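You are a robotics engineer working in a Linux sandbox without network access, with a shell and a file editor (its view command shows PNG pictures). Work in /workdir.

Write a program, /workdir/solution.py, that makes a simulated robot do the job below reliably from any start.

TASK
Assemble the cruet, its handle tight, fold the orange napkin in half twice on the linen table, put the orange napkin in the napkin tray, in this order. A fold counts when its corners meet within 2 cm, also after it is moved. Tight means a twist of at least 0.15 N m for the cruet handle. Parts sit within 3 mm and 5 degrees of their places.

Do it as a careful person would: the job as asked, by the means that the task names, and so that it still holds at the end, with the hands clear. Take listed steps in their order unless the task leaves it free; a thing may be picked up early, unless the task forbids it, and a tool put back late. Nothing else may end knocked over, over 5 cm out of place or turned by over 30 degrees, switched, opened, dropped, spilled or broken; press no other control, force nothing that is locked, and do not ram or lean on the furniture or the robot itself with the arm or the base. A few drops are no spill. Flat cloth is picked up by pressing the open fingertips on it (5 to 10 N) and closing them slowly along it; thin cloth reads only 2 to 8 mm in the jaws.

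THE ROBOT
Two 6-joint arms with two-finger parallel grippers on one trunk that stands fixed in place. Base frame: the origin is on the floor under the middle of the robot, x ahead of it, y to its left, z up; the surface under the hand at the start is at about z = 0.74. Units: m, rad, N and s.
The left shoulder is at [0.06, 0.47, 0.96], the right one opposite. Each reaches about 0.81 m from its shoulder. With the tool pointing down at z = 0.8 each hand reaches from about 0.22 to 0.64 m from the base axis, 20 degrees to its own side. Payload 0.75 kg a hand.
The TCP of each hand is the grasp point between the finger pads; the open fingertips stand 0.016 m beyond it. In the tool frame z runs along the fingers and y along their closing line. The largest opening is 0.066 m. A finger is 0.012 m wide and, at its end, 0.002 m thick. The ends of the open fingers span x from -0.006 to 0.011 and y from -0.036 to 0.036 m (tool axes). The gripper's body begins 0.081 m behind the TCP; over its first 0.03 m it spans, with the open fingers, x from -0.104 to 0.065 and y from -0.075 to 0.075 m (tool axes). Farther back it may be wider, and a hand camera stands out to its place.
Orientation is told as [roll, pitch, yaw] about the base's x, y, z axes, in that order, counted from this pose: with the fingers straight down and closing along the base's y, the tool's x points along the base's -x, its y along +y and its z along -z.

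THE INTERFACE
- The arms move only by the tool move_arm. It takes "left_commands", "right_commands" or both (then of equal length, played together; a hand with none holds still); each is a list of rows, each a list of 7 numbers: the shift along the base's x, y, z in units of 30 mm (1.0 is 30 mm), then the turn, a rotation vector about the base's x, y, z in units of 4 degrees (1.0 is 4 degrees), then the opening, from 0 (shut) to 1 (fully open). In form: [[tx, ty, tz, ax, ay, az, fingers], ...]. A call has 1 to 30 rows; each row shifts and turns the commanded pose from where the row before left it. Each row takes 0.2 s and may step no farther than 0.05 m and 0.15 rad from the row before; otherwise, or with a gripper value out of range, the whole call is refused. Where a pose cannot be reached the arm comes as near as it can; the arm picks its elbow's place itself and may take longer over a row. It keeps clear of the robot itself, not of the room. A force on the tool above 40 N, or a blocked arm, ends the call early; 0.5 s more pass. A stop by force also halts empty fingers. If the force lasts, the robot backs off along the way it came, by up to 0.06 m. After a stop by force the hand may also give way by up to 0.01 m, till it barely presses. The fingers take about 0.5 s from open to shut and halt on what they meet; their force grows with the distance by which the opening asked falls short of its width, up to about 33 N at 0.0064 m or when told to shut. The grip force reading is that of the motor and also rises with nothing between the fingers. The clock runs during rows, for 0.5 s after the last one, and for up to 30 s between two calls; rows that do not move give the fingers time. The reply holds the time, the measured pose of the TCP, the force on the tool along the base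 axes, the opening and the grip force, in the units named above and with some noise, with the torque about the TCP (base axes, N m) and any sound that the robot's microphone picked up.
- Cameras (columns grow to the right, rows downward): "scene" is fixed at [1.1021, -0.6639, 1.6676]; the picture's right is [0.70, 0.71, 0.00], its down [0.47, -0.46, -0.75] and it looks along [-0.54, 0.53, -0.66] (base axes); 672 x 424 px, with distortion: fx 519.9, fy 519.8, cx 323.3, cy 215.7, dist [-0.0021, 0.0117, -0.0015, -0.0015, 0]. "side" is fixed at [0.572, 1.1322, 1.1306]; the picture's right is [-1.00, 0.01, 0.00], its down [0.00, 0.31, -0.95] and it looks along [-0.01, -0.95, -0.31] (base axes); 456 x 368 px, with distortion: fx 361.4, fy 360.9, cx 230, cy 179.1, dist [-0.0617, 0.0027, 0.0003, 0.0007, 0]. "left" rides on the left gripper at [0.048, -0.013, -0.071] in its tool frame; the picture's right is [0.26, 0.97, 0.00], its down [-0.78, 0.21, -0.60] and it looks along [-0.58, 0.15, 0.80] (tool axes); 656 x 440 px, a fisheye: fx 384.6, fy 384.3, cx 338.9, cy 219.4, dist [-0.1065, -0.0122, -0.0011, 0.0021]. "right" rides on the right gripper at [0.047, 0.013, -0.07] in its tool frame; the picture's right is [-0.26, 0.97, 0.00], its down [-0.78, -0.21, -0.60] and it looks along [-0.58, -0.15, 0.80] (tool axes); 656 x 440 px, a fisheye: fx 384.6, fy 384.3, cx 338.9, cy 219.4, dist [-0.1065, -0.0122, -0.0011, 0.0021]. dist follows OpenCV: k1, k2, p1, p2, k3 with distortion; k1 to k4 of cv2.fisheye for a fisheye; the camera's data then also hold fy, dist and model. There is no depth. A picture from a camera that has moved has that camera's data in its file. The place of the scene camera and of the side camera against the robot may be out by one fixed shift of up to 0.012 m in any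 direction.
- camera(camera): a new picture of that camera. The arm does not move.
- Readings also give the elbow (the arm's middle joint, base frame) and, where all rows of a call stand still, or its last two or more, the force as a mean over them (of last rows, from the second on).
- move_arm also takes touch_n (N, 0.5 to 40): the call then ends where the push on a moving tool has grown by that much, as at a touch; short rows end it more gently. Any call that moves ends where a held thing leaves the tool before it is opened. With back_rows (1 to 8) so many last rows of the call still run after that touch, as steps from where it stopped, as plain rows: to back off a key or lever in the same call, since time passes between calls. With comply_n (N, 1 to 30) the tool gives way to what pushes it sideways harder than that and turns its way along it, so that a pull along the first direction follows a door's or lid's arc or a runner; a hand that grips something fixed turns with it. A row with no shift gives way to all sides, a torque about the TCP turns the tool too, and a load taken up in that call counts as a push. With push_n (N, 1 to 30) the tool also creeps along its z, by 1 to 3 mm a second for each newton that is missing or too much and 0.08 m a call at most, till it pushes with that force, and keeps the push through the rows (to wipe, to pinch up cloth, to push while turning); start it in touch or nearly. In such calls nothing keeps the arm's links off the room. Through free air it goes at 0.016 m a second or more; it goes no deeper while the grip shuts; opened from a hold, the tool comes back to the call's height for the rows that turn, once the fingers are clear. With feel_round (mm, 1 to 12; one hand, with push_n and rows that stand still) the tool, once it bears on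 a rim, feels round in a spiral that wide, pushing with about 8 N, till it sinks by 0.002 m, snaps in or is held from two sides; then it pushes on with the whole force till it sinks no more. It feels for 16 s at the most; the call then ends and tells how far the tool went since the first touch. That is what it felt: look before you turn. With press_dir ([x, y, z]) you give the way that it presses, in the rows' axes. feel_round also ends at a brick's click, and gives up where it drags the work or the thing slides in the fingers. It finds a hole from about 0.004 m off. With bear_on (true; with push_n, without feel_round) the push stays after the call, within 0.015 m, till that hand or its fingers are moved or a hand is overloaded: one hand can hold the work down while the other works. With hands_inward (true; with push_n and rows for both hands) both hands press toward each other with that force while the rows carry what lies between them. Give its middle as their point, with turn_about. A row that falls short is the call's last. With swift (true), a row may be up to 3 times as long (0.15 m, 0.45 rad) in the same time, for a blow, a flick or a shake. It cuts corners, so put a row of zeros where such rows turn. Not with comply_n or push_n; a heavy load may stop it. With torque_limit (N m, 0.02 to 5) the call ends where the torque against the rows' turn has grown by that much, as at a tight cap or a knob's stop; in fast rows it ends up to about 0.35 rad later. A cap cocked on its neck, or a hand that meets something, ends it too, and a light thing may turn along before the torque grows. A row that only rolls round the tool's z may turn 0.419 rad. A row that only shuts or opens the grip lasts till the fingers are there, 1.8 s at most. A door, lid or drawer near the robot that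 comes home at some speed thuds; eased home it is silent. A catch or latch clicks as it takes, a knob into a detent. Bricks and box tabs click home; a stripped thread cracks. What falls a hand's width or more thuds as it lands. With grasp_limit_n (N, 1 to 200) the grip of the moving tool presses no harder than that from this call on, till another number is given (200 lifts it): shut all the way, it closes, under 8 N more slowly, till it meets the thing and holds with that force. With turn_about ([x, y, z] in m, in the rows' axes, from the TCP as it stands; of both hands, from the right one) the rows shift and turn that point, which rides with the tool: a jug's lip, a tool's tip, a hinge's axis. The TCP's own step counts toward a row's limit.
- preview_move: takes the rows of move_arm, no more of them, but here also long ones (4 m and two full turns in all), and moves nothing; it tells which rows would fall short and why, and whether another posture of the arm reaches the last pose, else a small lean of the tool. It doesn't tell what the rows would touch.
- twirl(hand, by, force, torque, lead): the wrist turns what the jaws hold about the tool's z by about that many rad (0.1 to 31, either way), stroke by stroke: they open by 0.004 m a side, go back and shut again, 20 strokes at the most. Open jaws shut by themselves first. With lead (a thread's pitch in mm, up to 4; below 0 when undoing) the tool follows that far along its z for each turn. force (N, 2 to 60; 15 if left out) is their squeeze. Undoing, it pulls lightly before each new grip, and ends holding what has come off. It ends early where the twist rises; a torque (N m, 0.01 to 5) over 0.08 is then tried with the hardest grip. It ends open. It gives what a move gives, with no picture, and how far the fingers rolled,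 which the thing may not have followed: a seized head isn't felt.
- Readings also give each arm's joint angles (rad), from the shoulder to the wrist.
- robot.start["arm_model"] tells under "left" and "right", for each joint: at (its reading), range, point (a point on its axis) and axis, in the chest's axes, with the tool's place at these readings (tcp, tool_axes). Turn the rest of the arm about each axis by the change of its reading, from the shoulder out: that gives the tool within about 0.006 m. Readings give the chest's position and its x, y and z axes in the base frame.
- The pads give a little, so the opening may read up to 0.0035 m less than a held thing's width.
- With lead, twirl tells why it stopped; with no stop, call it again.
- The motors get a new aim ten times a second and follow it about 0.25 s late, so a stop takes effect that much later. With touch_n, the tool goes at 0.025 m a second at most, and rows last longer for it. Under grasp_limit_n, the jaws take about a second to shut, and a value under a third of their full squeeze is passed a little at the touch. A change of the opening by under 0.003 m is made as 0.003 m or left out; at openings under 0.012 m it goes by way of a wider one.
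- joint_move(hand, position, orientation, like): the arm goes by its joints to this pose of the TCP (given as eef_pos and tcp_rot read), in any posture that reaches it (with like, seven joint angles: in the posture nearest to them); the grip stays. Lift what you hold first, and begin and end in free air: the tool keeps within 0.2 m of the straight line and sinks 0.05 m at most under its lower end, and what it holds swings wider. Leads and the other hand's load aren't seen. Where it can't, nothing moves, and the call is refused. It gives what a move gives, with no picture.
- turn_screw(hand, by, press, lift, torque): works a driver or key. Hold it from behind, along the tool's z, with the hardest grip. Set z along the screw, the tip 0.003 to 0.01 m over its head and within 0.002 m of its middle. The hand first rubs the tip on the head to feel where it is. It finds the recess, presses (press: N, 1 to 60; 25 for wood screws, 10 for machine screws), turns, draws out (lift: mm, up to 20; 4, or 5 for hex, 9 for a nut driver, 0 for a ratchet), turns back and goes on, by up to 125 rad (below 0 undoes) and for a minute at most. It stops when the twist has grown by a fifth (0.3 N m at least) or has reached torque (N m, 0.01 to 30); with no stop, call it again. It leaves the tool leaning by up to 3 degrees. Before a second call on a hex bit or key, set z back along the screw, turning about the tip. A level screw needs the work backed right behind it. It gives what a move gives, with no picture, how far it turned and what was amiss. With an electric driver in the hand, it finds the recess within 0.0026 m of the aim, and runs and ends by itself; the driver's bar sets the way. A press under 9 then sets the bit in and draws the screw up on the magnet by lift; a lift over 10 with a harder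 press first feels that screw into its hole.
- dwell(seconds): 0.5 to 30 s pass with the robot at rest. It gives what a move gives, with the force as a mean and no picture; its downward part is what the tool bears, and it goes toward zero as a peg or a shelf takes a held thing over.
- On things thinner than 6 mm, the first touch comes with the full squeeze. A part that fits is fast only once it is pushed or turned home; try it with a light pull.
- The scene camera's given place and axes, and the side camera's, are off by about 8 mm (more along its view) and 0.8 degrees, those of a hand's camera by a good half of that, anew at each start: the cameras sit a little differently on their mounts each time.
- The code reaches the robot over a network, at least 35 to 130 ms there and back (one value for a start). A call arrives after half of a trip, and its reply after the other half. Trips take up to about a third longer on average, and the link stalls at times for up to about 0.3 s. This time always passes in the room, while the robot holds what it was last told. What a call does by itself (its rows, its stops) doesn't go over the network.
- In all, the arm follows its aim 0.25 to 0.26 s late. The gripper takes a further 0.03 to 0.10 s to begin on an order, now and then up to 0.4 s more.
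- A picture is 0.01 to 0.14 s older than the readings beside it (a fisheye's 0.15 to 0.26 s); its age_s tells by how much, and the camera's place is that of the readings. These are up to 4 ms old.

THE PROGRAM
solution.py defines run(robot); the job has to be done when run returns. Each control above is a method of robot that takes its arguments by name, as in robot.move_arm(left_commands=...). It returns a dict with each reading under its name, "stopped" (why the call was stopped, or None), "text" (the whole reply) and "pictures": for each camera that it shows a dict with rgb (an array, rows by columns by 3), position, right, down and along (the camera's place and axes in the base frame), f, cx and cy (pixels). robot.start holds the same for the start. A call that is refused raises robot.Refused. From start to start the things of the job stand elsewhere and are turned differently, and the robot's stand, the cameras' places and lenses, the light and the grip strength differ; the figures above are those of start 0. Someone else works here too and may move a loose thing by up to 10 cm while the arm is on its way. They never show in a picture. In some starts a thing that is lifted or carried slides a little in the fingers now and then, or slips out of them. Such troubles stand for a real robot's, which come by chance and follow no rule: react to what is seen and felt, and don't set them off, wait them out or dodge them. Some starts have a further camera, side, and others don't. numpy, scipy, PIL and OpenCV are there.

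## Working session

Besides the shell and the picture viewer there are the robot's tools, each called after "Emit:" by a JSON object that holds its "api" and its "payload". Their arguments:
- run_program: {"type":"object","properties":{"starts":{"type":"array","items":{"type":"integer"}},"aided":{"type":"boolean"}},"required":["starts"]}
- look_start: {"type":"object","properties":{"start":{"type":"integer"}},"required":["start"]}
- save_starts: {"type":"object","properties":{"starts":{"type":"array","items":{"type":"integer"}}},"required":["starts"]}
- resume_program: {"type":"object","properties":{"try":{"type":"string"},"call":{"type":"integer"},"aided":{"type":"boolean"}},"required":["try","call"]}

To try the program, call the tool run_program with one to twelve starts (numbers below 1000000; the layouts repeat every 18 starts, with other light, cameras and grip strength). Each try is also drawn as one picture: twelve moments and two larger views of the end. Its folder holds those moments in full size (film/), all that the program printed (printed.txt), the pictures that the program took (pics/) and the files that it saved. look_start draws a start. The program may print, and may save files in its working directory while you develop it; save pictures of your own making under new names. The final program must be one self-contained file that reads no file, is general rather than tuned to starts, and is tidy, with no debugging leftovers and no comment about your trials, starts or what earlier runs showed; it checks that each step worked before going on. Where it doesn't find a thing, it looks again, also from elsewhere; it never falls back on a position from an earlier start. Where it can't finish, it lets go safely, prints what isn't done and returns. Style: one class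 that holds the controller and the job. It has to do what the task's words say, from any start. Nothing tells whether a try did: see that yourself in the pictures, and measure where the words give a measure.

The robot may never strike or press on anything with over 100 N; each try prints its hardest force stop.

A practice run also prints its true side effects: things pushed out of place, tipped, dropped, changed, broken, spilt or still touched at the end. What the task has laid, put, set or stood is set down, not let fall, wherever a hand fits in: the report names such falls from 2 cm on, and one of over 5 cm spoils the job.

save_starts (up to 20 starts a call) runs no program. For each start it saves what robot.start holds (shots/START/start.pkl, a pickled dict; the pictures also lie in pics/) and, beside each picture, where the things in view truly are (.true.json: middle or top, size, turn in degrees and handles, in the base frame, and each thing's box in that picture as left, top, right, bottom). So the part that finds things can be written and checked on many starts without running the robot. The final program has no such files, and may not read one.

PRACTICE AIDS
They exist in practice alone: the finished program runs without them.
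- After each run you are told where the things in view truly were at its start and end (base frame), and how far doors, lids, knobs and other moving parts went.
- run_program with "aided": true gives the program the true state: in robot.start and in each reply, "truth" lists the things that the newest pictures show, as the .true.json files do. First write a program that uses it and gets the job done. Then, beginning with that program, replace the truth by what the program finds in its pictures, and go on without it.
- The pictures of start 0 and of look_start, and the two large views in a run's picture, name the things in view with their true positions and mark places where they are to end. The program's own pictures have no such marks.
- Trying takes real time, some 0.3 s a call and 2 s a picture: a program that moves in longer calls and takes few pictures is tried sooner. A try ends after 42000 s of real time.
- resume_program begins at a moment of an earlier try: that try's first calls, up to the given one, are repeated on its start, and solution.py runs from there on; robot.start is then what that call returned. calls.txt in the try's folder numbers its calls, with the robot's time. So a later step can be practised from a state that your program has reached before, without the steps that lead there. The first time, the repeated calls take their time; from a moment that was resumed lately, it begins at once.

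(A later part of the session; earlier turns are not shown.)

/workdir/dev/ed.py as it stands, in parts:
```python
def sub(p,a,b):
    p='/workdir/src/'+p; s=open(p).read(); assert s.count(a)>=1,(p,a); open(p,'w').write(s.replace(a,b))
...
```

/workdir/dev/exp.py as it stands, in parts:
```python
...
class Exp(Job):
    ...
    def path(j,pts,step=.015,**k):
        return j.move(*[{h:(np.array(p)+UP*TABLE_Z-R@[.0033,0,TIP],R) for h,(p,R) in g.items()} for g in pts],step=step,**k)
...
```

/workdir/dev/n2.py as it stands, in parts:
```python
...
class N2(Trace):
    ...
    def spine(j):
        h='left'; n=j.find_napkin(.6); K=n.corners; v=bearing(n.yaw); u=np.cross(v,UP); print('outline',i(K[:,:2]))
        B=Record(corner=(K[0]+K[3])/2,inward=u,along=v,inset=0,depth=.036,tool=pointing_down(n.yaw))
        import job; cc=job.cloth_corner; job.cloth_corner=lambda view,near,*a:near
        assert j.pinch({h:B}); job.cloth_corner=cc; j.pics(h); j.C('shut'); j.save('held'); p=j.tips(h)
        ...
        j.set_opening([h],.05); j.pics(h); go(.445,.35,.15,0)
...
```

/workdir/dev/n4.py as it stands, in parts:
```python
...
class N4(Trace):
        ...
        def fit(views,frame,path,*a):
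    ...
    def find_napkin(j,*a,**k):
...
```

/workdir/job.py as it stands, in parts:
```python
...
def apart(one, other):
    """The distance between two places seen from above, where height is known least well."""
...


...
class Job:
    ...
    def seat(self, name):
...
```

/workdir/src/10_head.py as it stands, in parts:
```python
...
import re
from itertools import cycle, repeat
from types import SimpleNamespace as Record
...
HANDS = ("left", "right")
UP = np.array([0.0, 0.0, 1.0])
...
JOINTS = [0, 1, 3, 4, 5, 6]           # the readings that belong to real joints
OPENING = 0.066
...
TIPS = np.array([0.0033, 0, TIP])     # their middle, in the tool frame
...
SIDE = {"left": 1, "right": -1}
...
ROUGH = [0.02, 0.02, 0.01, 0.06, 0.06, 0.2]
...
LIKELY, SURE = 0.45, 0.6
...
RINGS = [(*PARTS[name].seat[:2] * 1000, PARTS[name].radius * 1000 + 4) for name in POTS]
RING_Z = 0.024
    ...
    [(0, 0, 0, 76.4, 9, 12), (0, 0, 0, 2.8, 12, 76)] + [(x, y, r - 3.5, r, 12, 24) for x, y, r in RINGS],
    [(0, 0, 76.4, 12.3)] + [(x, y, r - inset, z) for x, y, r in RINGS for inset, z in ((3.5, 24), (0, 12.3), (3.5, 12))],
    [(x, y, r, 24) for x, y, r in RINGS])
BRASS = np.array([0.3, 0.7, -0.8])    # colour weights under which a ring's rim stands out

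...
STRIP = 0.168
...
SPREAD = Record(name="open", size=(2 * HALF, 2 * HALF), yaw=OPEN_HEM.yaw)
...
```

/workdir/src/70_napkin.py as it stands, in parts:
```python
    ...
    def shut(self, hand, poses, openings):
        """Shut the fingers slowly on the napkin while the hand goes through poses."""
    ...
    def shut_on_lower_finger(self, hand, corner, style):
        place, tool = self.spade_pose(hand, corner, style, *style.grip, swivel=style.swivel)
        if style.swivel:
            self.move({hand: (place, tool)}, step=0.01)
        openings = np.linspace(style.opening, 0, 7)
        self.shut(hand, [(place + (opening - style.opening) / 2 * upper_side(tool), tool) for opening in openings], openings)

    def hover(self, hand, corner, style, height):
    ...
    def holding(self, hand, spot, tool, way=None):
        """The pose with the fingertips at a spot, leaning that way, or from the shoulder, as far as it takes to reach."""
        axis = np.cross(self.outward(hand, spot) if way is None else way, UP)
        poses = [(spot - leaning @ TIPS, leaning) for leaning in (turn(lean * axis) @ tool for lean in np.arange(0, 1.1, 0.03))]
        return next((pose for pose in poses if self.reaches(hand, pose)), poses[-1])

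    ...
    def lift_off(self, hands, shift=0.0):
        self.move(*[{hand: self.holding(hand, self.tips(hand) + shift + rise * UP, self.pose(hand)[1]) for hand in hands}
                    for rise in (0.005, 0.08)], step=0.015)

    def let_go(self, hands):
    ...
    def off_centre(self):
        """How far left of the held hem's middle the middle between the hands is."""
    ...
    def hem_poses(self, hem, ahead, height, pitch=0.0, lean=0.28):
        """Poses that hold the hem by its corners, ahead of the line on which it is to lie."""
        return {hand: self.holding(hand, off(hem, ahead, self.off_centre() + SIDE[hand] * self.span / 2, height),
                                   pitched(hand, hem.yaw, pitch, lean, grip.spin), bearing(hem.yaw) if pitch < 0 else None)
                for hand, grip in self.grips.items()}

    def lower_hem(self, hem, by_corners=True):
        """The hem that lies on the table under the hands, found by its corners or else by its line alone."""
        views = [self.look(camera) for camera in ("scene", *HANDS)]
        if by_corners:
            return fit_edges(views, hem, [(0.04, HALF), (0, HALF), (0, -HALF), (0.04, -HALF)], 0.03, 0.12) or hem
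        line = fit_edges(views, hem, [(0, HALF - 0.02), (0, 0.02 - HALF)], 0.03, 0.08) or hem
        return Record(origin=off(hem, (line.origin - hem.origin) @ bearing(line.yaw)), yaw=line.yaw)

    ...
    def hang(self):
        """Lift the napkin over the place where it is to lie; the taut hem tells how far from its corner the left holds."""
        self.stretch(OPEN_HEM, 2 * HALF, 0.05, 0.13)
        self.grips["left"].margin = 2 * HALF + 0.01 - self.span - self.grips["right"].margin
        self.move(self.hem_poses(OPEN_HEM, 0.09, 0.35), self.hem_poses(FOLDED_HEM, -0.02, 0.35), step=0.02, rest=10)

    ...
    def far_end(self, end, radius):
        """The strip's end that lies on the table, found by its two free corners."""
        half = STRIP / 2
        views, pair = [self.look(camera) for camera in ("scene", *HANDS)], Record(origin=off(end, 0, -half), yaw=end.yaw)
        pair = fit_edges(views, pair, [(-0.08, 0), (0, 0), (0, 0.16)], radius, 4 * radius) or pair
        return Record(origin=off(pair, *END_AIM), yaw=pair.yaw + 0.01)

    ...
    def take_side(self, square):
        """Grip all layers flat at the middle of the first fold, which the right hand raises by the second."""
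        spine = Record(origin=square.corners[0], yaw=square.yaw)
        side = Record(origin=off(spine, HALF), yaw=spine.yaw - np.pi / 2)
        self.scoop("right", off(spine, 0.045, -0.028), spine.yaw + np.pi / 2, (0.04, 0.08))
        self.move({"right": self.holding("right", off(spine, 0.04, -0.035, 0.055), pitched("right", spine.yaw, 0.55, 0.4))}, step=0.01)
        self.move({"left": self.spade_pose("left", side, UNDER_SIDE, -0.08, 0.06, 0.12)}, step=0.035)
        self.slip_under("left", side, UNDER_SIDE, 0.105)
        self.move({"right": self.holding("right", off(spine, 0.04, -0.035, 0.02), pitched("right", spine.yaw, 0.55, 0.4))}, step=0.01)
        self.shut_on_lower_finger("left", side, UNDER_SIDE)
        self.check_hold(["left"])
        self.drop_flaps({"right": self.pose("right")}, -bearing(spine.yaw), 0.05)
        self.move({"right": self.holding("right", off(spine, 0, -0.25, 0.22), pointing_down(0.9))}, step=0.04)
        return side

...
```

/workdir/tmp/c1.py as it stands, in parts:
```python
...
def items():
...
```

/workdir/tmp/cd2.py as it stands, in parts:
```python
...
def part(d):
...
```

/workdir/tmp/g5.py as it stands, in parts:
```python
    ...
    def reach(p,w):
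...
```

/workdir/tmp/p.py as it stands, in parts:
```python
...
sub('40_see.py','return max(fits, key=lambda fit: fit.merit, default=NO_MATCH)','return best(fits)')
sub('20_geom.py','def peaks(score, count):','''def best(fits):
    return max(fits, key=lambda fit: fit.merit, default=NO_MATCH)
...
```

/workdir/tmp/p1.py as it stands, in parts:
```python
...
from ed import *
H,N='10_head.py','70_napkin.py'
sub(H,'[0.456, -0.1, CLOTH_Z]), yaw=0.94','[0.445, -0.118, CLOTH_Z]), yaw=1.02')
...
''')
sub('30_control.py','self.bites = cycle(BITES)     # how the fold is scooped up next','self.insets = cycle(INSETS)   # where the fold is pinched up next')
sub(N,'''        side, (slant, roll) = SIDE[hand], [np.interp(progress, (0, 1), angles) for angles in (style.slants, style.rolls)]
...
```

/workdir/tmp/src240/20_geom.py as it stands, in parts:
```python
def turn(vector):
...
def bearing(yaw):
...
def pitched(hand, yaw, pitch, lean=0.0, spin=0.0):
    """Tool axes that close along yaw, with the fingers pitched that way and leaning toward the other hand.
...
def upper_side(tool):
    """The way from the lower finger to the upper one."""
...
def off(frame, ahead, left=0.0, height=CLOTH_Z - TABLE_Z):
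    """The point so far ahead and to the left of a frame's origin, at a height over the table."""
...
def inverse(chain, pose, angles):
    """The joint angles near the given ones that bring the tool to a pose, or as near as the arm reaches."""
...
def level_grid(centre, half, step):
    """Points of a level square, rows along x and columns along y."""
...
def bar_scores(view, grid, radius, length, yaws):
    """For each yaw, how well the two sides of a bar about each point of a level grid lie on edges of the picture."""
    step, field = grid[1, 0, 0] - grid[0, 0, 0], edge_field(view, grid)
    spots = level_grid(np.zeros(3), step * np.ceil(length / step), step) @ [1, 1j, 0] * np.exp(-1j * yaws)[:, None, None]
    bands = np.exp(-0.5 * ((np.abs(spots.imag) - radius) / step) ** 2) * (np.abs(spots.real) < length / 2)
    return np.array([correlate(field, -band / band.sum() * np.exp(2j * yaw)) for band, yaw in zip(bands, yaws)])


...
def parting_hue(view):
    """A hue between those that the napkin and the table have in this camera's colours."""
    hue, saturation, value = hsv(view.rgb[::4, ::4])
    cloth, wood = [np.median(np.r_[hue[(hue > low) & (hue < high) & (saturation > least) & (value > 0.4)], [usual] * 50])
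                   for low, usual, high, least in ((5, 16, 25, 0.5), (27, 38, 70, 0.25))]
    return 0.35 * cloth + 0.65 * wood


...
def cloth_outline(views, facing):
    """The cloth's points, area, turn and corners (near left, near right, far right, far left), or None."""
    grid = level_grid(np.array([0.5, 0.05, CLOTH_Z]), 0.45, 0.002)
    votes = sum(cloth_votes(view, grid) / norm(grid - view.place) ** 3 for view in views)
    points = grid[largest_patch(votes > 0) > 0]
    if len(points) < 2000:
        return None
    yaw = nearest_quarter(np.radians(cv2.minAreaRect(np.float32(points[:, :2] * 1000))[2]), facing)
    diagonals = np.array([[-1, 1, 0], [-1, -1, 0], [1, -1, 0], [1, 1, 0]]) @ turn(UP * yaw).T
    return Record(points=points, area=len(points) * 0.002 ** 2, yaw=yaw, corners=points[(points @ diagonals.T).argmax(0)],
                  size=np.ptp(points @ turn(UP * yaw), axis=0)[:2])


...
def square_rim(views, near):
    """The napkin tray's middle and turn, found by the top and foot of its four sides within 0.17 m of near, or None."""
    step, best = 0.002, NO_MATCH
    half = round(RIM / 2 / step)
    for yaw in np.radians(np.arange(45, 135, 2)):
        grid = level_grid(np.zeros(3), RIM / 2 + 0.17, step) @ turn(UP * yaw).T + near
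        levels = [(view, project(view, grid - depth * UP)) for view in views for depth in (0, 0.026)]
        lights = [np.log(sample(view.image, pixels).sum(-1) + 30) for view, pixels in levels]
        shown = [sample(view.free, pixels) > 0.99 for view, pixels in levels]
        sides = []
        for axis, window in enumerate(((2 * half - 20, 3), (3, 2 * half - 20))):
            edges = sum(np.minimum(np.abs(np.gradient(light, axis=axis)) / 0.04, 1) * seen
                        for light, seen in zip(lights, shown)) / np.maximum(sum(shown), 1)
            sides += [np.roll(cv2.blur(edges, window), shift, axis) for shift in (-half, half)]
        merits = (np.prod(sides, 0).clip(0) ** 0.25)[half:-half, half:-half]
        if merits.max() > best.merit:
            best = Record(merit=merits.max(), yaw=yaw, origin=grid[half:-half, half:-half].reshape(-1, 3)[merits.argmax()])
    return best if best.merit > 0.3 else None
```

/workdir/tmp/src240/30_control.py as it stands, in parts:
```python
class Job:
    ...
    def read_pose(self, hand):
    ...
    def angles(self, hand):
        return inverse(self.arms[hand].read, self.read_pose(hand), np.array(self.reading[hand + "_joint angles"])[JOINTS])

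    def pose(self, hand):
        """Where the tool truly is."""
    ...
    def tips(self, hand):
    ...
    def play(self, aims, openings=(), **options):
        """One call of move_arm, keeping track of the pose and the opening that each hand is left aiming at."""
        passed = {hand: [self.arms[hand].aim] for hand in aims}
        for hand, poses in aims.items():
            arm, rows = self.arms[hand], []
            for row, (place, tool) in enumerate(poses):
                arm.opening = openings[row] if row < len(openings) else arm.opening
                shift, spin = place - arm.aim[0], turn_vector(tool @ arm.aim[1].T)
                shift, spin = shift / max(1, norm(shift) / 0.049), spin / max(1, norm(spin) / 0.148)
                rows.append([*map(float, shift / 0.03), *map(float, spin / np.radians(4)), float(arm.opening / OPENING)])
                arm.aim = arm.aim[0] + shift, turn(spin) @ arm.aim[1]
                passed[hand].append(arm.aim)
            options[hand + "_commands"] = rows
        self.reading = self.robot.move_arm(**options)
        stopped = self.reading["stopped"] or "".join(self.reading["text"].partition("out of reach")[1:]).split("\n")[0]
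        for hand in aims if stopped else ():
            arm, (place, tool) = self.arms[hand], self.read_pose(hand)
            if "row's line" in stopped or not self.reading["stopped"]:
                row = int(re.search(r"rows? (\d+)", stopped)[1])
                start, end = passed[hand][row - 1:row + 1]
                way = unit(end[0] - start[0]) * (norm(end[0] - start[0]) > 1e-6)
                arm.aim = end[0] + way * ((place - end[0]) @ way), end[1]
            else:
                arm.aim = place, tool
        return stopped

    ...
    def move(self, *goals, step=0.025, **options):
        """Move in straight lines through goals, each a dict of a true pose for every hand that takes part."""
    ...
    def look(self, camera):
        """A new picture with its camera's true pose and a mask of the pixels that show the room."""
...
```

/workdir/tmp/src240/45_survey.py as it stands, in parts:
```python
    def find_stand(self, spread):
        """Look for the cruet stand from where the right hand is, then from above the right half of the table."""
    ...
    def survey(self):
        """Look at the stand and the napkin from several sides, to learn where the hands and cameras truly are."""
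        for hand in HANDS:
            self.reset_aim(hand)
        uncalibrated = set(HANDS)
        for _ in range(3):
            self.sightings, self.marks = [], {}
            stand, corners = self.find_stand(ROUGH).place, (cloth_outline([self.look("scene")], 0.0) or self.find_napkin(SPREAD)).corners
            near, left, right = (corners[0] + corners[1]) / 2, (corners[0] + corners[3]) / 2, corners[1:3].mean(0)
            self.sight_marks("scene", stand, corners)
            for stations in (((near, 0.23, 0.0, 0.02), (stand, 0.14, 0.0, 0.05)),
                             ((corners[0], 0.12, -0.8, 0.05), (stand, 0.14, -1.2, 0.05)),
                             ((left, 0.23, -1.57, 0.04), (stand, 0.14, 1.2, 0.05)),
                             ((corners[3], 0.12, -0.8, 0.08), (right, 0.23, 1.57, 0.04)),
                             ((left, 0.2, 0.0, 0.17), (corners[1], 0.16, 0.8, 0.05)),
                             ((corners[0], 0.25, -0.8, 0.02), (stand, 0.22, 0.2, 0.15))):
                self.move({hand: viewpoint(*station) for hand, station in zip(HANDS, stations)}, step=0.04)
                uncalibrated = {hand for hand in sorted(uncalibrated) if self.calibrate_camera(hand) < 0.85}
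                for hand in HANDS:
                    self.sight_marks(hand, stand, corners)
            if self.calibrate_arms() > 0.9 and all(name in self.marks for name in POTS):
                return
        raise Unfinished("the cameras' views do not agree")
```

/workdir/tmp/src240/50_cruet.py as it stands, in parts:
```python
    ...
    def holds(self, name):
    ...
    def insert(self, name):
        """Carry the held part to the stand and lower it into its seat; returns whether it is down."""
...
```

```bash
cd /workdir && python3 - <<'E'
import sys; sys.path.insert(0,'dev')
from ed import *
sub('10_head.py','''    [(0, 0, 76.4, 12.3)] + [(x, y, r - inset, z) for x, y, r in RINGS for inset, z in ((3.5, 24), (0, 12.3), (3.5, 12))],
''','''    [(0, 0, 76.4, 12.3)]
    + [(x, y, r - inset, z) for x, y, r in RINGS for inset, z in ((3.5, 24), (0, 12.3), (3.5, 12))],
''')
sub('20_geom.py','''    spots = level_grid(np.zeros(3), step * np.ceil(length / step), step) @ [1, 1j, 0] * np.exp(-1j * yaws)[:, None, None]
''','''    spots = level_grid(np.zeros(3), step * np.ceil(length / step), step) @ [1, 1j, 0]
    spots = spots * np.exp(-1j * yaws)[:, None, None]
''')
sub('20_geom.py','''    cloth, wood = [np.median(np.r_[hue[(hue > low) & (hue < high) & (saturation > least) & (value > 0.4)], [usual] * 50])
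''','''    hue, saturation = hue[value > 0.4], saturation[value > 0.4]
    cloth, wood = [np.median(np.r_[hue[(hue > low) & (hue < high) & (saturation > least)], [usual] * 50])
''')
sub('20_geom.py','''    return Record(points=points, area=len(points) * 0.002 ** 2, yaw=yaw, corners=points[(points @ diagonals.T).argmax(0)],
                  size=np.ptp(points @ turn(UP * yaw), axis=0)[:2])
''','''    return Record(points=points, yaw=yaw, corners=points[(points @ diagonals.T).argmax(0)],
                  size=np.ptp(points @ turn(UP * yaw), axis=0)[:2])
''')
sub('20_geom.py',"The cloth's points, area, turn and corners","The cloth's points, turn, size and corners")
sub('20_geom.py','''            best = Record(merit=merits.max(), yaw=yaw, origin=grid[half:-half, half:-half].reshape(-1, 3)[merits.argmax()])
''','''            middles = grid[half:-half, half:-half].reshape(-1, 3)
            best = Record(merit=merits.max(), yaw=yaw, origin=middles[merits.argmax()])
''')
sub('30_control.py','''        return inverse(self.arms[hand].read, self.read_pose(hand), np.array(self.reading[hand + "_joint angles"])[JOINTS])
''','''        rough = np.array(self.reading[hand + "_joint angles"])[JOINTS]
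        return inverse(self.arms[hand].read, self.read_pose(hand), rough)
''')
sub('30_control.py','''                rows.append([*map(float, shift / 0.03), *map(float, spin / np.radians(4)), float(arm.opening / OPENING)])
''','''                rows.append(np.r_[shift / 0.03, spin / np.radians(4), arm.opening / OPENING].tolist())
''')
sub('45_survey.py','''            stand, corners = self.find_stand(ROUGH).place, (cloth_outline([self.look("scene")], 0.0) or self.find_napkin(SPREAD)).corners
''','''            stand = self.find_stand(ROUGH).place
            corners = (cloth_outline([self.look("scene")], 0.0) or self.find_napkin(SPREAD)).corners
''')
sub('70_napkin.py','''        self.shut(hand, [(place + (opening - style.opening) / 2 * upper_side(tool), tool) for opening in openings], openings)
''','''        poses = [(place + (opening - style.opening) / 2 * upper_side(tool), tool) for opening in openings]
        self.shut(hand, poses, openings)
''')
sub('70_napkin.py','''"""The pose with the fingertips at a spot, leaning that way, or from the shoulder, as far as it takes to reach."""''','''"""The pose with the fingertips at a spot, leaning that way, or from the shoulder, until it is in reach."""''')
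sub('70_napkin.py','''        poses = [(spot - leaning @ TIPS, leaning) for leaning in (turn(lean * axis) @ tool for lean in np.arange(0, 1.1, 0.03))]
''','''        tools = [turn(lean * axis) @ tool for lean in np.arange(0, 1.1, 0.03)]
        poses = [(spot - leaning @ TIPS, leaning) for leaning in tools]
''')
sub('70_napkin.py','''        self.move(*[{hand: self.holding(hand, self.tips(hand) + shift + rise * UP, self.pose(hand)[1]) for hand in hands}
                    for rise in (0.005, 0.08)], step=0.015)
''','''        self.move(*[{hand: self.holding(hand, self.tips(hand) + shift + rise * UP, self.pose(hand)[1])
                     for hand in hands} for rise in (0.005, 0.08)], step=0.015)
''')
sub('70_napkin.py','''        return {hand: self.holding(hand, off(hem, ahead, self.off_centre() + SIDE[hand] * self.span / 2, height),
                                   pitched(hand, hem.yaw, pitch, lean, grip.spin), bearing(hem.yaw) if pitch < 0 else None)
                for hand, grip in self.grips.items()}
''','''        way = bearing(hem.yaw) if pitch < 0 else None
        return {hand: self.holding(hand, off(hem, ahead, self.off_centre() + SIDE[hand] * self.span / 2, height),
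                                   pitched(hand, hem.yaw, pitch, lean, grip.spin), way)
                for hand, grip in self.grips.items()}
''')
sub('70_napkin.py','''"""Lift the napkin over the place where it is to lie; the taut hem tells how far from its corner the left holds."""''','''"""Lift the napkin over where it is to lie; the taut hem tells how far from its corner the left hand holds."""''')
sub('70_napkin.py','''        half = STRIP / 2
        views, pair = [self.look(camera) for camera in ("scene", *HANDS)], Record(origin=off(end, 0, -half), yaw=end.yaw)
''','''        views = [self.look(camera) for camera in ("scene", *HANDS)]
        pair = Record(origin=off(end, 0, -STRIP / 2), yaw=end.yaw)
''')
sub('70_napkin.py','''        self.move({"right": self.holding("right", off(spine, 0.04, -0.035, 0.055), pitched("right", spine.yaw, 0.55, 0.4))}, step=0.01)
''','''        tool = pitched("right", spine.yaw, 0.55, 0.4)
        self.move({"right": self.holding("right", off(spine, 0.04, -0.035, 0.055), tool)}, step=0.01)
''')
sub('70_napkin.py','''off(spine, 0.04, -0.035, 0.02), pitched("right", spine.yaw, 0.55, 0.4))}, step=0.01)''','''off(spine, 0.04, -0.035, 0.02), tool)}, step=0.01)''')
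E
grep -n "\.area" src/*.py dev/n4.py; cat src/40_see.py src/50_cruet.py
```

```text
dev/n4.py:40:        print(f'[{j.robot.n}] found',i(n.corners[:,:2]),'size',i(n.size),'yaw',round(n.yaw,2),'fill',round(n.area/n.size.prod(),2),'err',i([e for e in (norm((C-c)[:,:2]).min() for c in n.corners) if e<.06])); return n
    # ---- Seeing the cruet ----

    def solids(self, *but):
        """The tubes that make up everything known on the cruet tray, in the base frame."""
        things = [(PARTS[name].shape, place, UPRIGHT) for name, place in self.places.items() if name not in but]
        if self.stand and "stand" not in but:
            things.append((STAND, *self.stand))
        return [(*(place + axes @ [x, y, 0])[:2], inner, outer + 0.001, z0 + place[2], z1 + place[2])
                for shape, place, axes in things for x, y, inner, outer, z0, z1 in shape.solids]

    def fit_stand(self, view, pose, spread):
        """Fit the stand, with the parts that sit on it, to a picture."""
        shape = Record(**vars(STAND))
        for name in sorted(self.seated):
            x, y, z = PARTS[name].seat
            shape.solids = np.r_[shape.solids, PARTS[name].shape.solids + (x, y, 0, 0, z, z)]
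            shape.circles = np.r_[shape.circles, PARTS[name].shape.circles[:1] + (x, y, 0, z)]
        return fit_shape(view, shape, pose, spread, 0.004, self.solids("stand", *self.seated))

    def search_stand(self, view, near, spread):
        """Search a picture for the stand's four rings, or the caps of the pots in them, and fit the stand to it."""
        grid = level_grid(at_height(near, TRAY_Z), 0.24, 0.001)
        scores = []
        for name in POTS:
            part = PARTS[name]
            radius, z = part.shape.circles[0, 2:] + (0, part.seat[2]) if name in self.seated else (part.radius + 0.002, RING_Z)
            scores.append(cv2.dilate(circle_score(view, grid + z * UP, radius, 0.0015), np.ones((5, 5))))
        guesses = []
        for yaw in np.radians(np.arange(0, 360, 5)):
            spots = [np.round(turn(UP * yaw) @ PARTS[name].seat / 0.001).astype(int)[:2] for name in POTS]
            total = sum(np.roll(score, -spot, (0, 1)) for score, spot in zip(scores, spots))
            total = cv2.blur(total, (3, 3))
            best = np.unravel_index(total.argmax(), total.shape)
            guesses.append((total[best], yaw, grid[best]))
        guesses = [g for i, g in enumerate(guesses) if g[0] >= max(guesses[i - 1][0], guesses[(i + 1) % 72][0])]
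        fits = [self.fit_stand(view, (place, turn(UP * yaw)), spread)
                for _, yaw, place in sorted(guesses, key=lambda g: -g[0])[:4]]
        return max(fits, key=lambda fit: fit.support)

    def colour_share(self, view, name, fit, others):
        """How much of a fitted part shows the colours that it should."""
        part = PARTS[name]
        _, _, radius, z = part.shape.circles[0]
        patches = [(part.colour, 0.65 * radius, z + 0.003 * (name == "handle"))]
        if name in POTS:
            patches = [("chrome", 0.7 * radius, z + 0.002), (part.colour, 0.93 * part.radius, 0.048)]
        shares = []
        for colour, r, z in patches:
            a = np.linspace(0, 2 * np.pi, 40, endpoint=False)
            local = np.c_[r * np.cos(a), r * np.sin(a), z + 0 * a]
            if name in POTS:
                local = local[unhidden(local, (view.place - fit.place) @ fit.axes, part.shape.solids)]
            points = fit.place + local @ fit.axes.T
            pixels = project(view, points)
            seen = (sample(view.free, pixels) > 0.99) & unhidden(points, view.place, others)
            shares.append(coloured(sample(view.rgb, pixels), colour)[seen].mean() if seen.sum() > 3 else 0.0)
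        return min(shares)

    def search_part(self, view, name, near, half):
        """The best match for an upright part whose foot lies within half of near."""
        part, others = PARTS[name], self.solids(name)
        grid = level_grid(near, half + 0.025, 0.001)
        score = sum(weight * circle_score(view, grid + UP * z, radius, 0.0008)
                    for weight, (_, _, radius, z) in zip((1, 0.5), part.shape.circles[[0, 2]]))
        score[np.abs(grid - near)[..., :2].max(2) > half] = 0
        for x, y, inner, outer, _, z1 in others:
            if inner == 0 and outer > 0.005 and z1 > near[2] + 0.008:
                score[norm(grid[..., :2] - (x, y)) < outer + part.radius - 0.008] = 0
        fits, tracked = [], half < 0.03
        for peak in peaks(score, 4 if tracked else 14):
            fit = fit_shape(view, part.shape, (grid[peak], UPRIGHT), STANDING, 0.0025, others)
            colour = np.clip(self.colour_share(view, name, fit, others) / 0.6, 0.75 * tracked, 1.0)
            fit.merit = fit.support * colour * min(1.0, fit.count / 100)
            fits.append(fit)
        return likeliest(fits)

    def fit_fallen(self, view, name, middle, axes):
        """Fit a part that lies or leans to a picture, and judge the match by its edges and the colour of its side."""
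        part, others = PARTS[name], self.solids(name)
        fit = max((fit_shape(view, part.profile, (middle - axes[:, 2] * height, axes), FALLEN, 0.004, others)
                   for height in np.linspace(0.3, 0.56, 3) * part.height), key=lambda fit: fit.support)
        fit = fit_shape(view, part.profile, (fit.place, fit.axes), FALLEN, 0.003, others)
        axis = fit.axes[:, 2]
        fit.middle, fit.yaw, fit.tilt = fit.place + axis * part.waist, heading(-axis), np.arccos(axis[2])
        across = np.cross(axis, unit(fit.middle - view.place))
        side = level_grid([1.25, 0, 0], 1, 0.25)[..., :2] @ [axis * part.height / 3, unit(across) * part.radius * 0.75]
        pixels = project(view, fit.place + side)
        share = np.mean(coloured(sample(view.rgb, pixels), part.colour) * sample(view.free, pixels))
        fit.merit = fit.support * np.minimum([share / 0.7, fit.count / 100, (norm(across) / 0.75) ** 2], 1).prod()
        return fit

    def search_fallen(self, view, name, near, half):
        """The best match for a part within half of near that lies on the table, or lies or leans on something."""
        part, yaws, fits = PARTS[name], np.radians(np.arange(0, 180, 12)), []
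        for rise, tilts in ((-0.002, [1.57]), (0.02, [1.57, 1.1, 0.7])):
            grid = level_grid(at_height(near, TRAY_Z + part.radius + rise), half + 0.035, 0.0015)
            tint = cv2.blur(np.float32(coloured(sample(view.rgb, project(view, grid)), part.colour)), (11, 11))
            scores = bar_scores(view, grid, 1.05 * part.radius, 0.85 * part.height, yaws) * np.minimum(tint, 0.6)
            fits += [self.fit_fallen(view, name, grid[peak], tipped(yaws[scores.argmax(0)[peak]] + flip, tilt))
                     for peak in peaks(scores.max(0), 5) for flip in (0, np.pi) for tilt in tilts]
        return likeliest(fits)

    def seat(self, name):
        return self.stand[0] + self.stand[1] @ PARTS[name].seat

    def note_stand(self, fit):
        self.stand = fit.place, turn(UP * heading(fit.axes[:, 0]))
        self.places.update({name: self.seat(name) for name in self.seated})

    def sight_stand(self, view):
        """Bring the stand's pose up to date; returns whether the view shows the stand."""
        fit = self.fit_stand(view, self.stand, STANDING)
        if fit.support < 0.55:
            fit = self.search_stand(view, self.stand[0], STANDING)
        if fit.support < 0.55 or fit.count < 120:
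            return False
        self.note_stand(fit)
        return True

    def best_match(self, view, name):
        """The best match for an upright part round the stand or, once it has been handled, on it."""
        centre = self.stand[0]
        searches = [(centre - 0.001 * UP, 0.3)]
        if name in self.handled:
            searches += [(self.seat(name), 0.01)] + [(centre + UP * z, STAND_RADIUS) for z in (0.012, RING_Z)]
        return likeliest(self.search_part(view, name, near, half) for near, half in searches)

    def sight_part(self, view, name):
        """Bring an upright part's place up to date; returns whether the view shows it about where it was."""
        fit = self.search_part(view, name, self.places[name], 0.02)
        if fit.merit > LIKELY:
            self.places[name] = fit.place
        return fit.merit > LIKELY

    def sight_held(self, view, name):
        """Bring the held part's pose up to date, as it may have slid; returns whether the view shows it."""
        tcp, tool = self.pose("right")
        riding = Record(**{**vars(view), "place": (view.place - tcp) @ tool, "axes": tool.T @ view.axes})
        shape, (place, axes) = PARTS[name].shape, self.held
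        fit = fit_shape(riding, shape, self.held, GRIPPED, 0.003)
        slid = [(0, z, 0) for z in np.arange(-0.004, 0.025, 0.002)]
        swung = [(x, z, pitch) for x in (-0.005, 0, 0.005) for z in (-0.005, 0, 0.005, 0.01) for pitch in (-0.2, 0, 0.2)]
        for enough, changes in ((0.8, slid), (0.6, swung)):
            for x, z, pitch in changes if fit.support < enough else ():
                guess = turn([0, pitch, 0]) @ (place + [x, 0, z]), turn([0, pitch, 0]) @ axes
                fit = max(fit, fit_shape(riding, shape, guess, GRIPPED, 0.002), key=lambda fit: fit.support)
        if fit.support > 0.45:
            self.held = fit.place, fit.axes
        self.places[name] = self.held_pose()[0]
        return fit.support > 0.45

    # ---- Assembling the cruet ----

    def carry(self, pose, height):
        """Take the right hand up to a height, across and down to a pose."""
        tcp, tool = self.pose("right")
        return self.move({"right": (at_height(tcp, max(height, tcp[2])), tool)},
                         {"right": (at_height(pose[0], max(height, pose[0][2])), pose[1])}, {"right": pose})

    def rise(self, hand, height, step=0.015):
        tcp, tool = self.pose(hand)
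        return self.move({hand: (tcp + UP * height, tool)}, step=step)

    def holds(self, name):
        return abs(self.width("right") + 0.0015 - 2 * PARTS[name].radius) < 0.0035

    def held_pose(self):
        tcp, tool = self.pose("right")
        return tcp + tool @ self.held[0], tool @ self.held[1]

    def room(self, name, tips, yaw, reach):
        """The gap between all but a part and open fingers that reach so far to each side, up to what is ample."""
        spots = tips + np.outer([-reach - 0.014, -reach, reach, reach + 0.014], bearing(yaw + np.pi / 2))
        return min([norm(spots[:, :2] - (x, y)).min() - outer
                    for x, y, _, outer, _, top in self.solids(name) if top > tips[2] - 0.004] + [0.022])

    def clear_yaw(self, name, foot):
        """The yaw at which open fingers round a standing part keep farthest from all else."""
        return max(np.radians(np.arange(-75, 110, 5)),
                   key=lambda yaw: self.room(name, foot + UP * PARTS[name].grip_z, yaw, 0.036) - 0.002 * abs(yaw - 0.3))

    def tray_views(self):
        """Pictures of the cruet tray and the table round it, from one side after another."""
        for yaw, back in ((0.0, 0.12), (0.0, 0.21), (-1.4, 0.1), (1.4, 0.13), (0.0, 0.0), (0.8, -0.03), (-0.9, -0.03),
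                          (-1.15, 0.32)):
            self.carry(viewpoint(self.stand[0], 0.27, yaw, back), CLEAR_Z + 0.06)
            view = self.look("right")
            self.sight_stand(view)
            yield view

    def take_stock(self, wanted):
        """Look for the loose parts; returns whether two views agree on where each wanted one stands."""
        fits = {name: [] for name in PARTS if name not in self.seated}
        for view in self.tray_views():
            for name, earlier in list(fits.items()):
                fit = self.best_match(view, name)
                if fit.merit > LIKELY:
                    fit.offset = fit.place - self.stand[0]
                    if any(fit.merit + old.merit > 2 * SURE and apart(fit.offset, old.offset) < 0.004 for old in earlier):
                        self.places[name] = fit.place
                        del fits[name]
                    earlier.append(fit)
            if fits.keys().isdisjoint(wanted):
                return True
        self.places.update({name: likeliest(fits[name]).place for name in wanted if fits.get(name)})
        return False

    def hover_over(self, name):
        """Bring the open fingers over a part; returns whether they find it there."""
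        part = PARTS[name]
        self.arms["right"].opening = min(OPENING, 2 * part.radius + 0.022)
        for _ in range(3):
            foot = self.places[name]
            height = max(CLEAR_Z, foot[2] + part.height + 0.013) + TIP
            self.carry((at_height(foot, height), pointing_down(self.clear_yaw(name, foot))), height + 0.01)
            if not self.sight_part(self.look("right"), name):
                break
            if norm(self.places[name] - foot) < 0.006:
                return True
        return False

    def pick(self, name):
        """Grip a standing part; returns whether it is in the fingers."""
        if not self.hover_over(name):
            return False
        foot, axes = self.places[name], pointing_down(heading(-self.pose("right")[1][:, 0]))
        if self.move({"right": (foot + UP * (PARTS[name].grip_z + TIP), axes)}, step=0.006, touch_n=12):
            return False
        leaning = name in self.handled and norm(foot - self.seat(name)) < PARTS[name].radius + 0.01
        if not (self.sight_part(self.look("right"), name) and norm(self.places[name] - foot) < 0.005):
            if not leaning:
                return False
            self.places[name] = foot
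        tcp, tool = self.pose("right")
        self.held = (self.places[name] - tcp) @ tool * [1, 0, 1], turn([0, np.arctan2(*tool[2, [0, 2]]), 0])
        self.set_opening(["right"], 0, rows=4)
        self.handled.add(name)
        return self.holds(name)

    def holding_at(self, name, foot):
        """The tool pose that holds the part upright with its foot at a place."""
        axes = pointing_down(self.clear_yaw(name, at_height(foot, min(foot[2], self.seat(name)[2]))))
        axes = turn(np.cross(axes @ self.held[1][:, 2], UP)) @ axes
        return foot - axes @ self.held[0], axes

    def wiggle(self, hand, radius):
        """Lead the fingertips round in a small spiral by the wrist, whose joints stick least."""
        arm = self.arms[hand]
        aim = inverse(arm.read, arm.aim, self.angles(hand)) - arm.senses * FRICTION * [0, 0, 0, 1, 1, 0]
        spiral = [(radius * t / 0.27 + 0.003) * np.array([0, 0, 0, np.cos(14 * t), np.sin(14 * t), 0])
                  for t in np.linspace(0.2, 1, 16)]
        self.send({hand: [forward(arm.read, aim + offset)[:2] for offset in spiral + [0, 0]]})

    def sink_to(self, z):
        """Lower the held part's foot to a height, wiggling it if it catches; returns whether it got there."""
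        self.lower("right", self.held_pose()[0][2] - z)
        if self.held_pose()[0][2] > z + 0.002:
            self.wiggle("right", 0.0025)
        return self.held_pose()[0][2] < z + 0.002

    def is_down(self, name, level):
        """Whether the held part has reached a level, and not merely slid or swung in the fingers."""
        axis = self.held[1][:, 2]
        self.sight_held(self.look("right"), name)
        return self.held_pose()[0][2] < level + 0.004 and norm(self.held[1][:, 2] - axis) < 0.1

    def insert(self, name):
        """Carry the held part to the stand and lower it into its seat; returns whether it is down."""
        mouth = RING_Z if name in POTS else ROD_Z
        bottom = THREAD_Z if name == "handle" else PARTS[name].seat[2]
        height = CLEAR_Z + 0.008
        for _ in range(10):
            seat = self.seat(name)
            pose = self.holding_at(name, at_height(seat, height))
            self.carry(pose, pose[0][2])
            view = self.look("right")
            if not self.holds(name) or not self.sight_held(view, name):
                return False
            if not self.sight_stand(view):
                self.rise("right", 0.08)
                self.note_stand(self.find_stand(STANDING))
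            level = self.stand[0][2] + mouth
            if norm(self.seat(name) - seat) > 0.006:
                height = CLEAR_Z + 0.008
            elif height > level + 0.014:
                height = level + 0.011
            else:
                self.settle("right", self.holding_at(name, at_height(self.seat(name), level + 0.004)), self.held[0])
                if self.holds(name) and self.sink_to(level - 0.007):
                    level = self.stand[0][2] + bottom
                    self.lower("right", self.held_pose()[0][2] - level + 0.002, step=0.004, touch_n=14)
                    if self.is_down(name, level):
                        return True
        return False

    def put_back(self, name, foot):
        """Stand the held part where it was taken from."""
        self.carry(self.holding_at(name, foot + 0.015 * UP), CLEAR_Z + self.held[0][2])
        self.lower("right", 0.02, touch_n=6)

    def release(self, name):
        if self.holds(name):
            self.places[name] = self.held_pose()[0]
        self.relax("right")
        self.set_opening(["right"], 2 * PARTS[name].radius + 0.014, rows=4)
        self.rise("right", max(CLEAR_Z + TIP - self.pose("right")[0][2], 0.045))
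        self.reset_aim("right")

    def hover_over_fallen(self, name, fit):
        """Bring the open fingers over a match for a fallen part; returns the match from there, or None."""
        self.arms["right"].opening = min(OPENING, 2 * PARTS[name].radius + 0.014)
        for _ in range(3):
            spot = at_height(fit.middle - 0.015 * bearing(fit.yaw), CLEAR_Z + 0.02)
            outward = heading(self.outward("right", spot))
            self.unroll("right")
            if not self.reaches("right", astride(PARTS[name], spot, outward)):
                break
            for yaw in (outward, fit.yaw):
                self.carry(astride(PARTS[name], spot, yaw), CLEAR_Z + 0.05)
            before, fit = fit, self.search_fallen(self.look("right"), name, fit.middle, 0.03)
            if fit.merit < LIKELY:
                break
            if norm((fit.middle - before.middle)[:2]) < 0.01 and np.cos(fit.yaw - before.yaw) > 0.9:
                return fit
        return None

    def find_fallen(self, name):
        """Look for a part that lies or leans, from afar and then from close above; None if it is not seen so."""
        self.stand_back()
        fits = [self.search_fallen(view, name, self.stand[0], 0.3) for view in self.tray_views()]
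        for fit in sorted(fits, key=lambda fit: -fit.merit):
            fit = fit.merit > LIKELY and self.hover_over_fallen(name, fit)
            if fit:
                return fit
        return None

    def pick_fallen(self, name, fit):
        """Grip a fallen part across, where there is room; returns how far from its waist toward its top."""
        part, axis = PARTS[name], fit.axes[:, 2]
        shift = max(np.linspace(-1, 1, 9) * (part.height - part.waist) / 2.9, key=lambda shift: self.room(
            name, fit.middle + shift * axis, fit.yaw, part.radius + 0.008) - 0.1 * abs(shift))
        place, tool = astride(part, fit.middle + shift * axis + 0.002 * UP, fit.yaw)
        self.move({"right": (at_height(place, CLEAR_Z + TIP), tool)})
        self.move({"right": (place, tool)}, step=0.006, touch_n=12)
        if self.tips("right")[2] < fit.middle[2] + shift * axis[2]:
            self.set_opening(["right"], 0, rows=4)
        return shift

    def stand_up(self, name, fit):
        """Lay a fallen part on the open table, grip it anew from nearer its top and stand it there."""
        def at(height, lean, shift=0.0):
            return astride(part, off(RIGHTING, -shift, 0, height), RIGHTING.yaw, lean)

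        part, shift = PARTS[name], self.pick_fallen(name, fit)
        if self.holds(name):
            self.rise("right", CLEAR_Z + 0.045 - self.pose("right")[0][2])
            self.unroll("right")
            self.carry(at(part.radius + 0.012, np.pi / 2 - fit.tilt, shift), CLEAR_Z)
        if self.holds(name):
            self.lower("right", 0.011)
            self.set_opening(["right"], 2 * part.radius + 0.006)
            pose = at(part.radius + 0.003, RIGHTING.lean)
            self.move({"right": pose})
            self.settle("right", pose, TIPS, 0.002)
            self.set_opening(["right"], 0, rows=4)
            self.move(*[{"right": at(0.045, RIGHTING.lean - swing)} for swing in (0.0, np.pi / 2)])
        upright = self.holds(name)
        if upright:
            self.lower("right", 0.048 - part.waist, touch_n=6)
        self.release(name)
        self.places[name] = RIGHTING.origin if upright else at_height(fit.middle, TRAY_Z)

    def sits(self, name):
        return apart(self.places[name], self.seat(name)) < 0.0028

    def fit_part(self, name):
        """Make one try at seating a part, and stand it up if it has fallen over; returns whether it is seen to sit."""
        lifted, origin, down = self.pick(name), self.places[name], False
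        try:
            down = lifted and self.insert(name)
        finally:
            if lifted and not down and self.holds(name):
                self.put_back(name, origin)
            self.release(name)
        view = self.look("right")
        if down and self.sight_stand(view) and self.sight_part(view, name) or self.take_stock([name]):
            return self.sits(name)
        fallen = self.find_fallen(name)
        if fallen:
            self.stand_up(name, fallen)
        return False

    def fit_parts(self, *names):
        """Seat parts in turn; one that will not go is tried again when the others are out of its way."""
        for name in 2 * names:
            if name not in self.seated and any(self.fit_part(name) for _ in range(5)):
                self.seated.add(name)
        if not self.seated.issuperset(names):
            raise Unfinished(f"the {' and the '.join(sorted(set(names) - self.seated))} could not be seated")

    def turn_handle(self, home, stroke):
        """Grip the handle and turn it, bearing on it to keep the stand still.

        Returns whether the stroke's torque was reached and, roughly, the twist on the handle at the stroke's end."""
        self.roll("right", -stroke.angle / 2 - self.angles("right")[5], 0.145)
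        friction = abs(self.reading["right_wrist_torque"][2])
        self.sight_stand(self.look("right"))
        back = at_height(home - self.seat("handle"), 0)
        place = self.seat("handle") + back * min(0.15, 0.002 / max(norm(back), 0.001))
        pose = place + UP * (stroke.grip_z + TIP), pointing_down(heading(-self.pose("right")[1][:, 0]))
        self.carry(pose, pose[0][2])
        self.settle("right", pose, np.zeros(3))
        self.set_opening(["right"], 0, rows=4)
        self.lower("right", stroke.push)
        stopped = self.holds("handle") and self.roll("right", stroke.angle, stroke.step, torque_limit=stroke.torque)
        felt = Record(reached="torque" in (stopped or ""), twist=self.reading["right_wrist_torque"][2] - friction)
        if stopped:
            self.roll("right", 0.07, 0.03)    # the wrist swings back after a stop
        else:
            self.relax("right")
        self.set_opening(["right"], 2 * PARTS["handle"].radius + 0.012, rows=4)
        if stopped:
            self.reset_aim("right")
        return felt

    def screw_down(self, home):
        """Returns whether the handle takes well over the twist asked or, if the fingers slip before, at least that."""
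        if not any(self.turn_handle(home, RUN_DOWN).reached for _ in range(8)):
            return False
        twists = []
        for _ in range(4):
            felt = self.turn_handle(home, NIP_UP)
            if felt.reached:
                return True
            twists.append(felt.twist)
        return np.mean(twists) > TIGHT

    def tighten(self):
        home = self.seat("handle")
        tight = any(self.screw_down(home) for _ in range(3))
        self.rise("right", 0.05)
        if not tight:
            raise Unfinished("the handle does not get tight")

    def assemble_cruet(self):
        self.note_stand(self.find_stand(STANDING))
        self.take_stock(PARTS)
        missing = [name for name in PARTS if name not in self.places]
        if missing:
            raise Unfinished("not to be seen: " + ", ".join(missing))
        self.fit_parts("column")
        self.fit_parts("pepper", "salt", "oregano", "mustard")
        self.fit_parts("handle")
        self.tighten()
        self.note_stand(self.find_stand(STANDING))
```

```bash
cd /workdir && python3 - <<'E'
import sys; sys.path.insert(0,'dev')
from ed import *
sub('40_see.py','''            radius, z = part.shape.circles[0, 2:] + (0, part.seat[2]) if name in self.seated else (part.radius + 0.002, RING_Z)
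''','''            cap, ring = part.shape.circles[0, 2:] + (0, part.seat[2]), (part.radius + 0.002, RING_Z)
            radius, z = cap if name in self.seated else ring
''')
sub('40_see.py','''        swung = [(x, z, pitch) for x in (-0.005, 0, 0.005) for z in (-0.005, 0, 0.005, 0.01) for pitch in (-0.2, 0, 0.2)]
''','''        swung = list(product((-0.005, 0, 0.005), (-0.005, 0, 0.005, 0.01), (-0.2, 0, 0.2)))
''')
sub('10_head.py','from itertools import cycle, repeat','from itertools import cycle, product, repeat')
sub('50_cruet.py','''                    if any(fit.merit + old.merit > 2 * SURE and apart(fit.offset, old.offset) < 0.004 for old in earlier):
''','''                    if any(fit.merit + old.merit > 2 * SURE and apart(fit.offset, old.offset) < 0.004
                           for old in earlier):
''')
s=open('dev/n4.py').read(); open('dev/n4.py','w').write(s.replace("n.area/","len(n.points)*4e-6/"))
E
./build.sh; python3 dev/lint.py x; cp job.py solution.py; cp -r src tmp/src241
```

```text
(no output)
```

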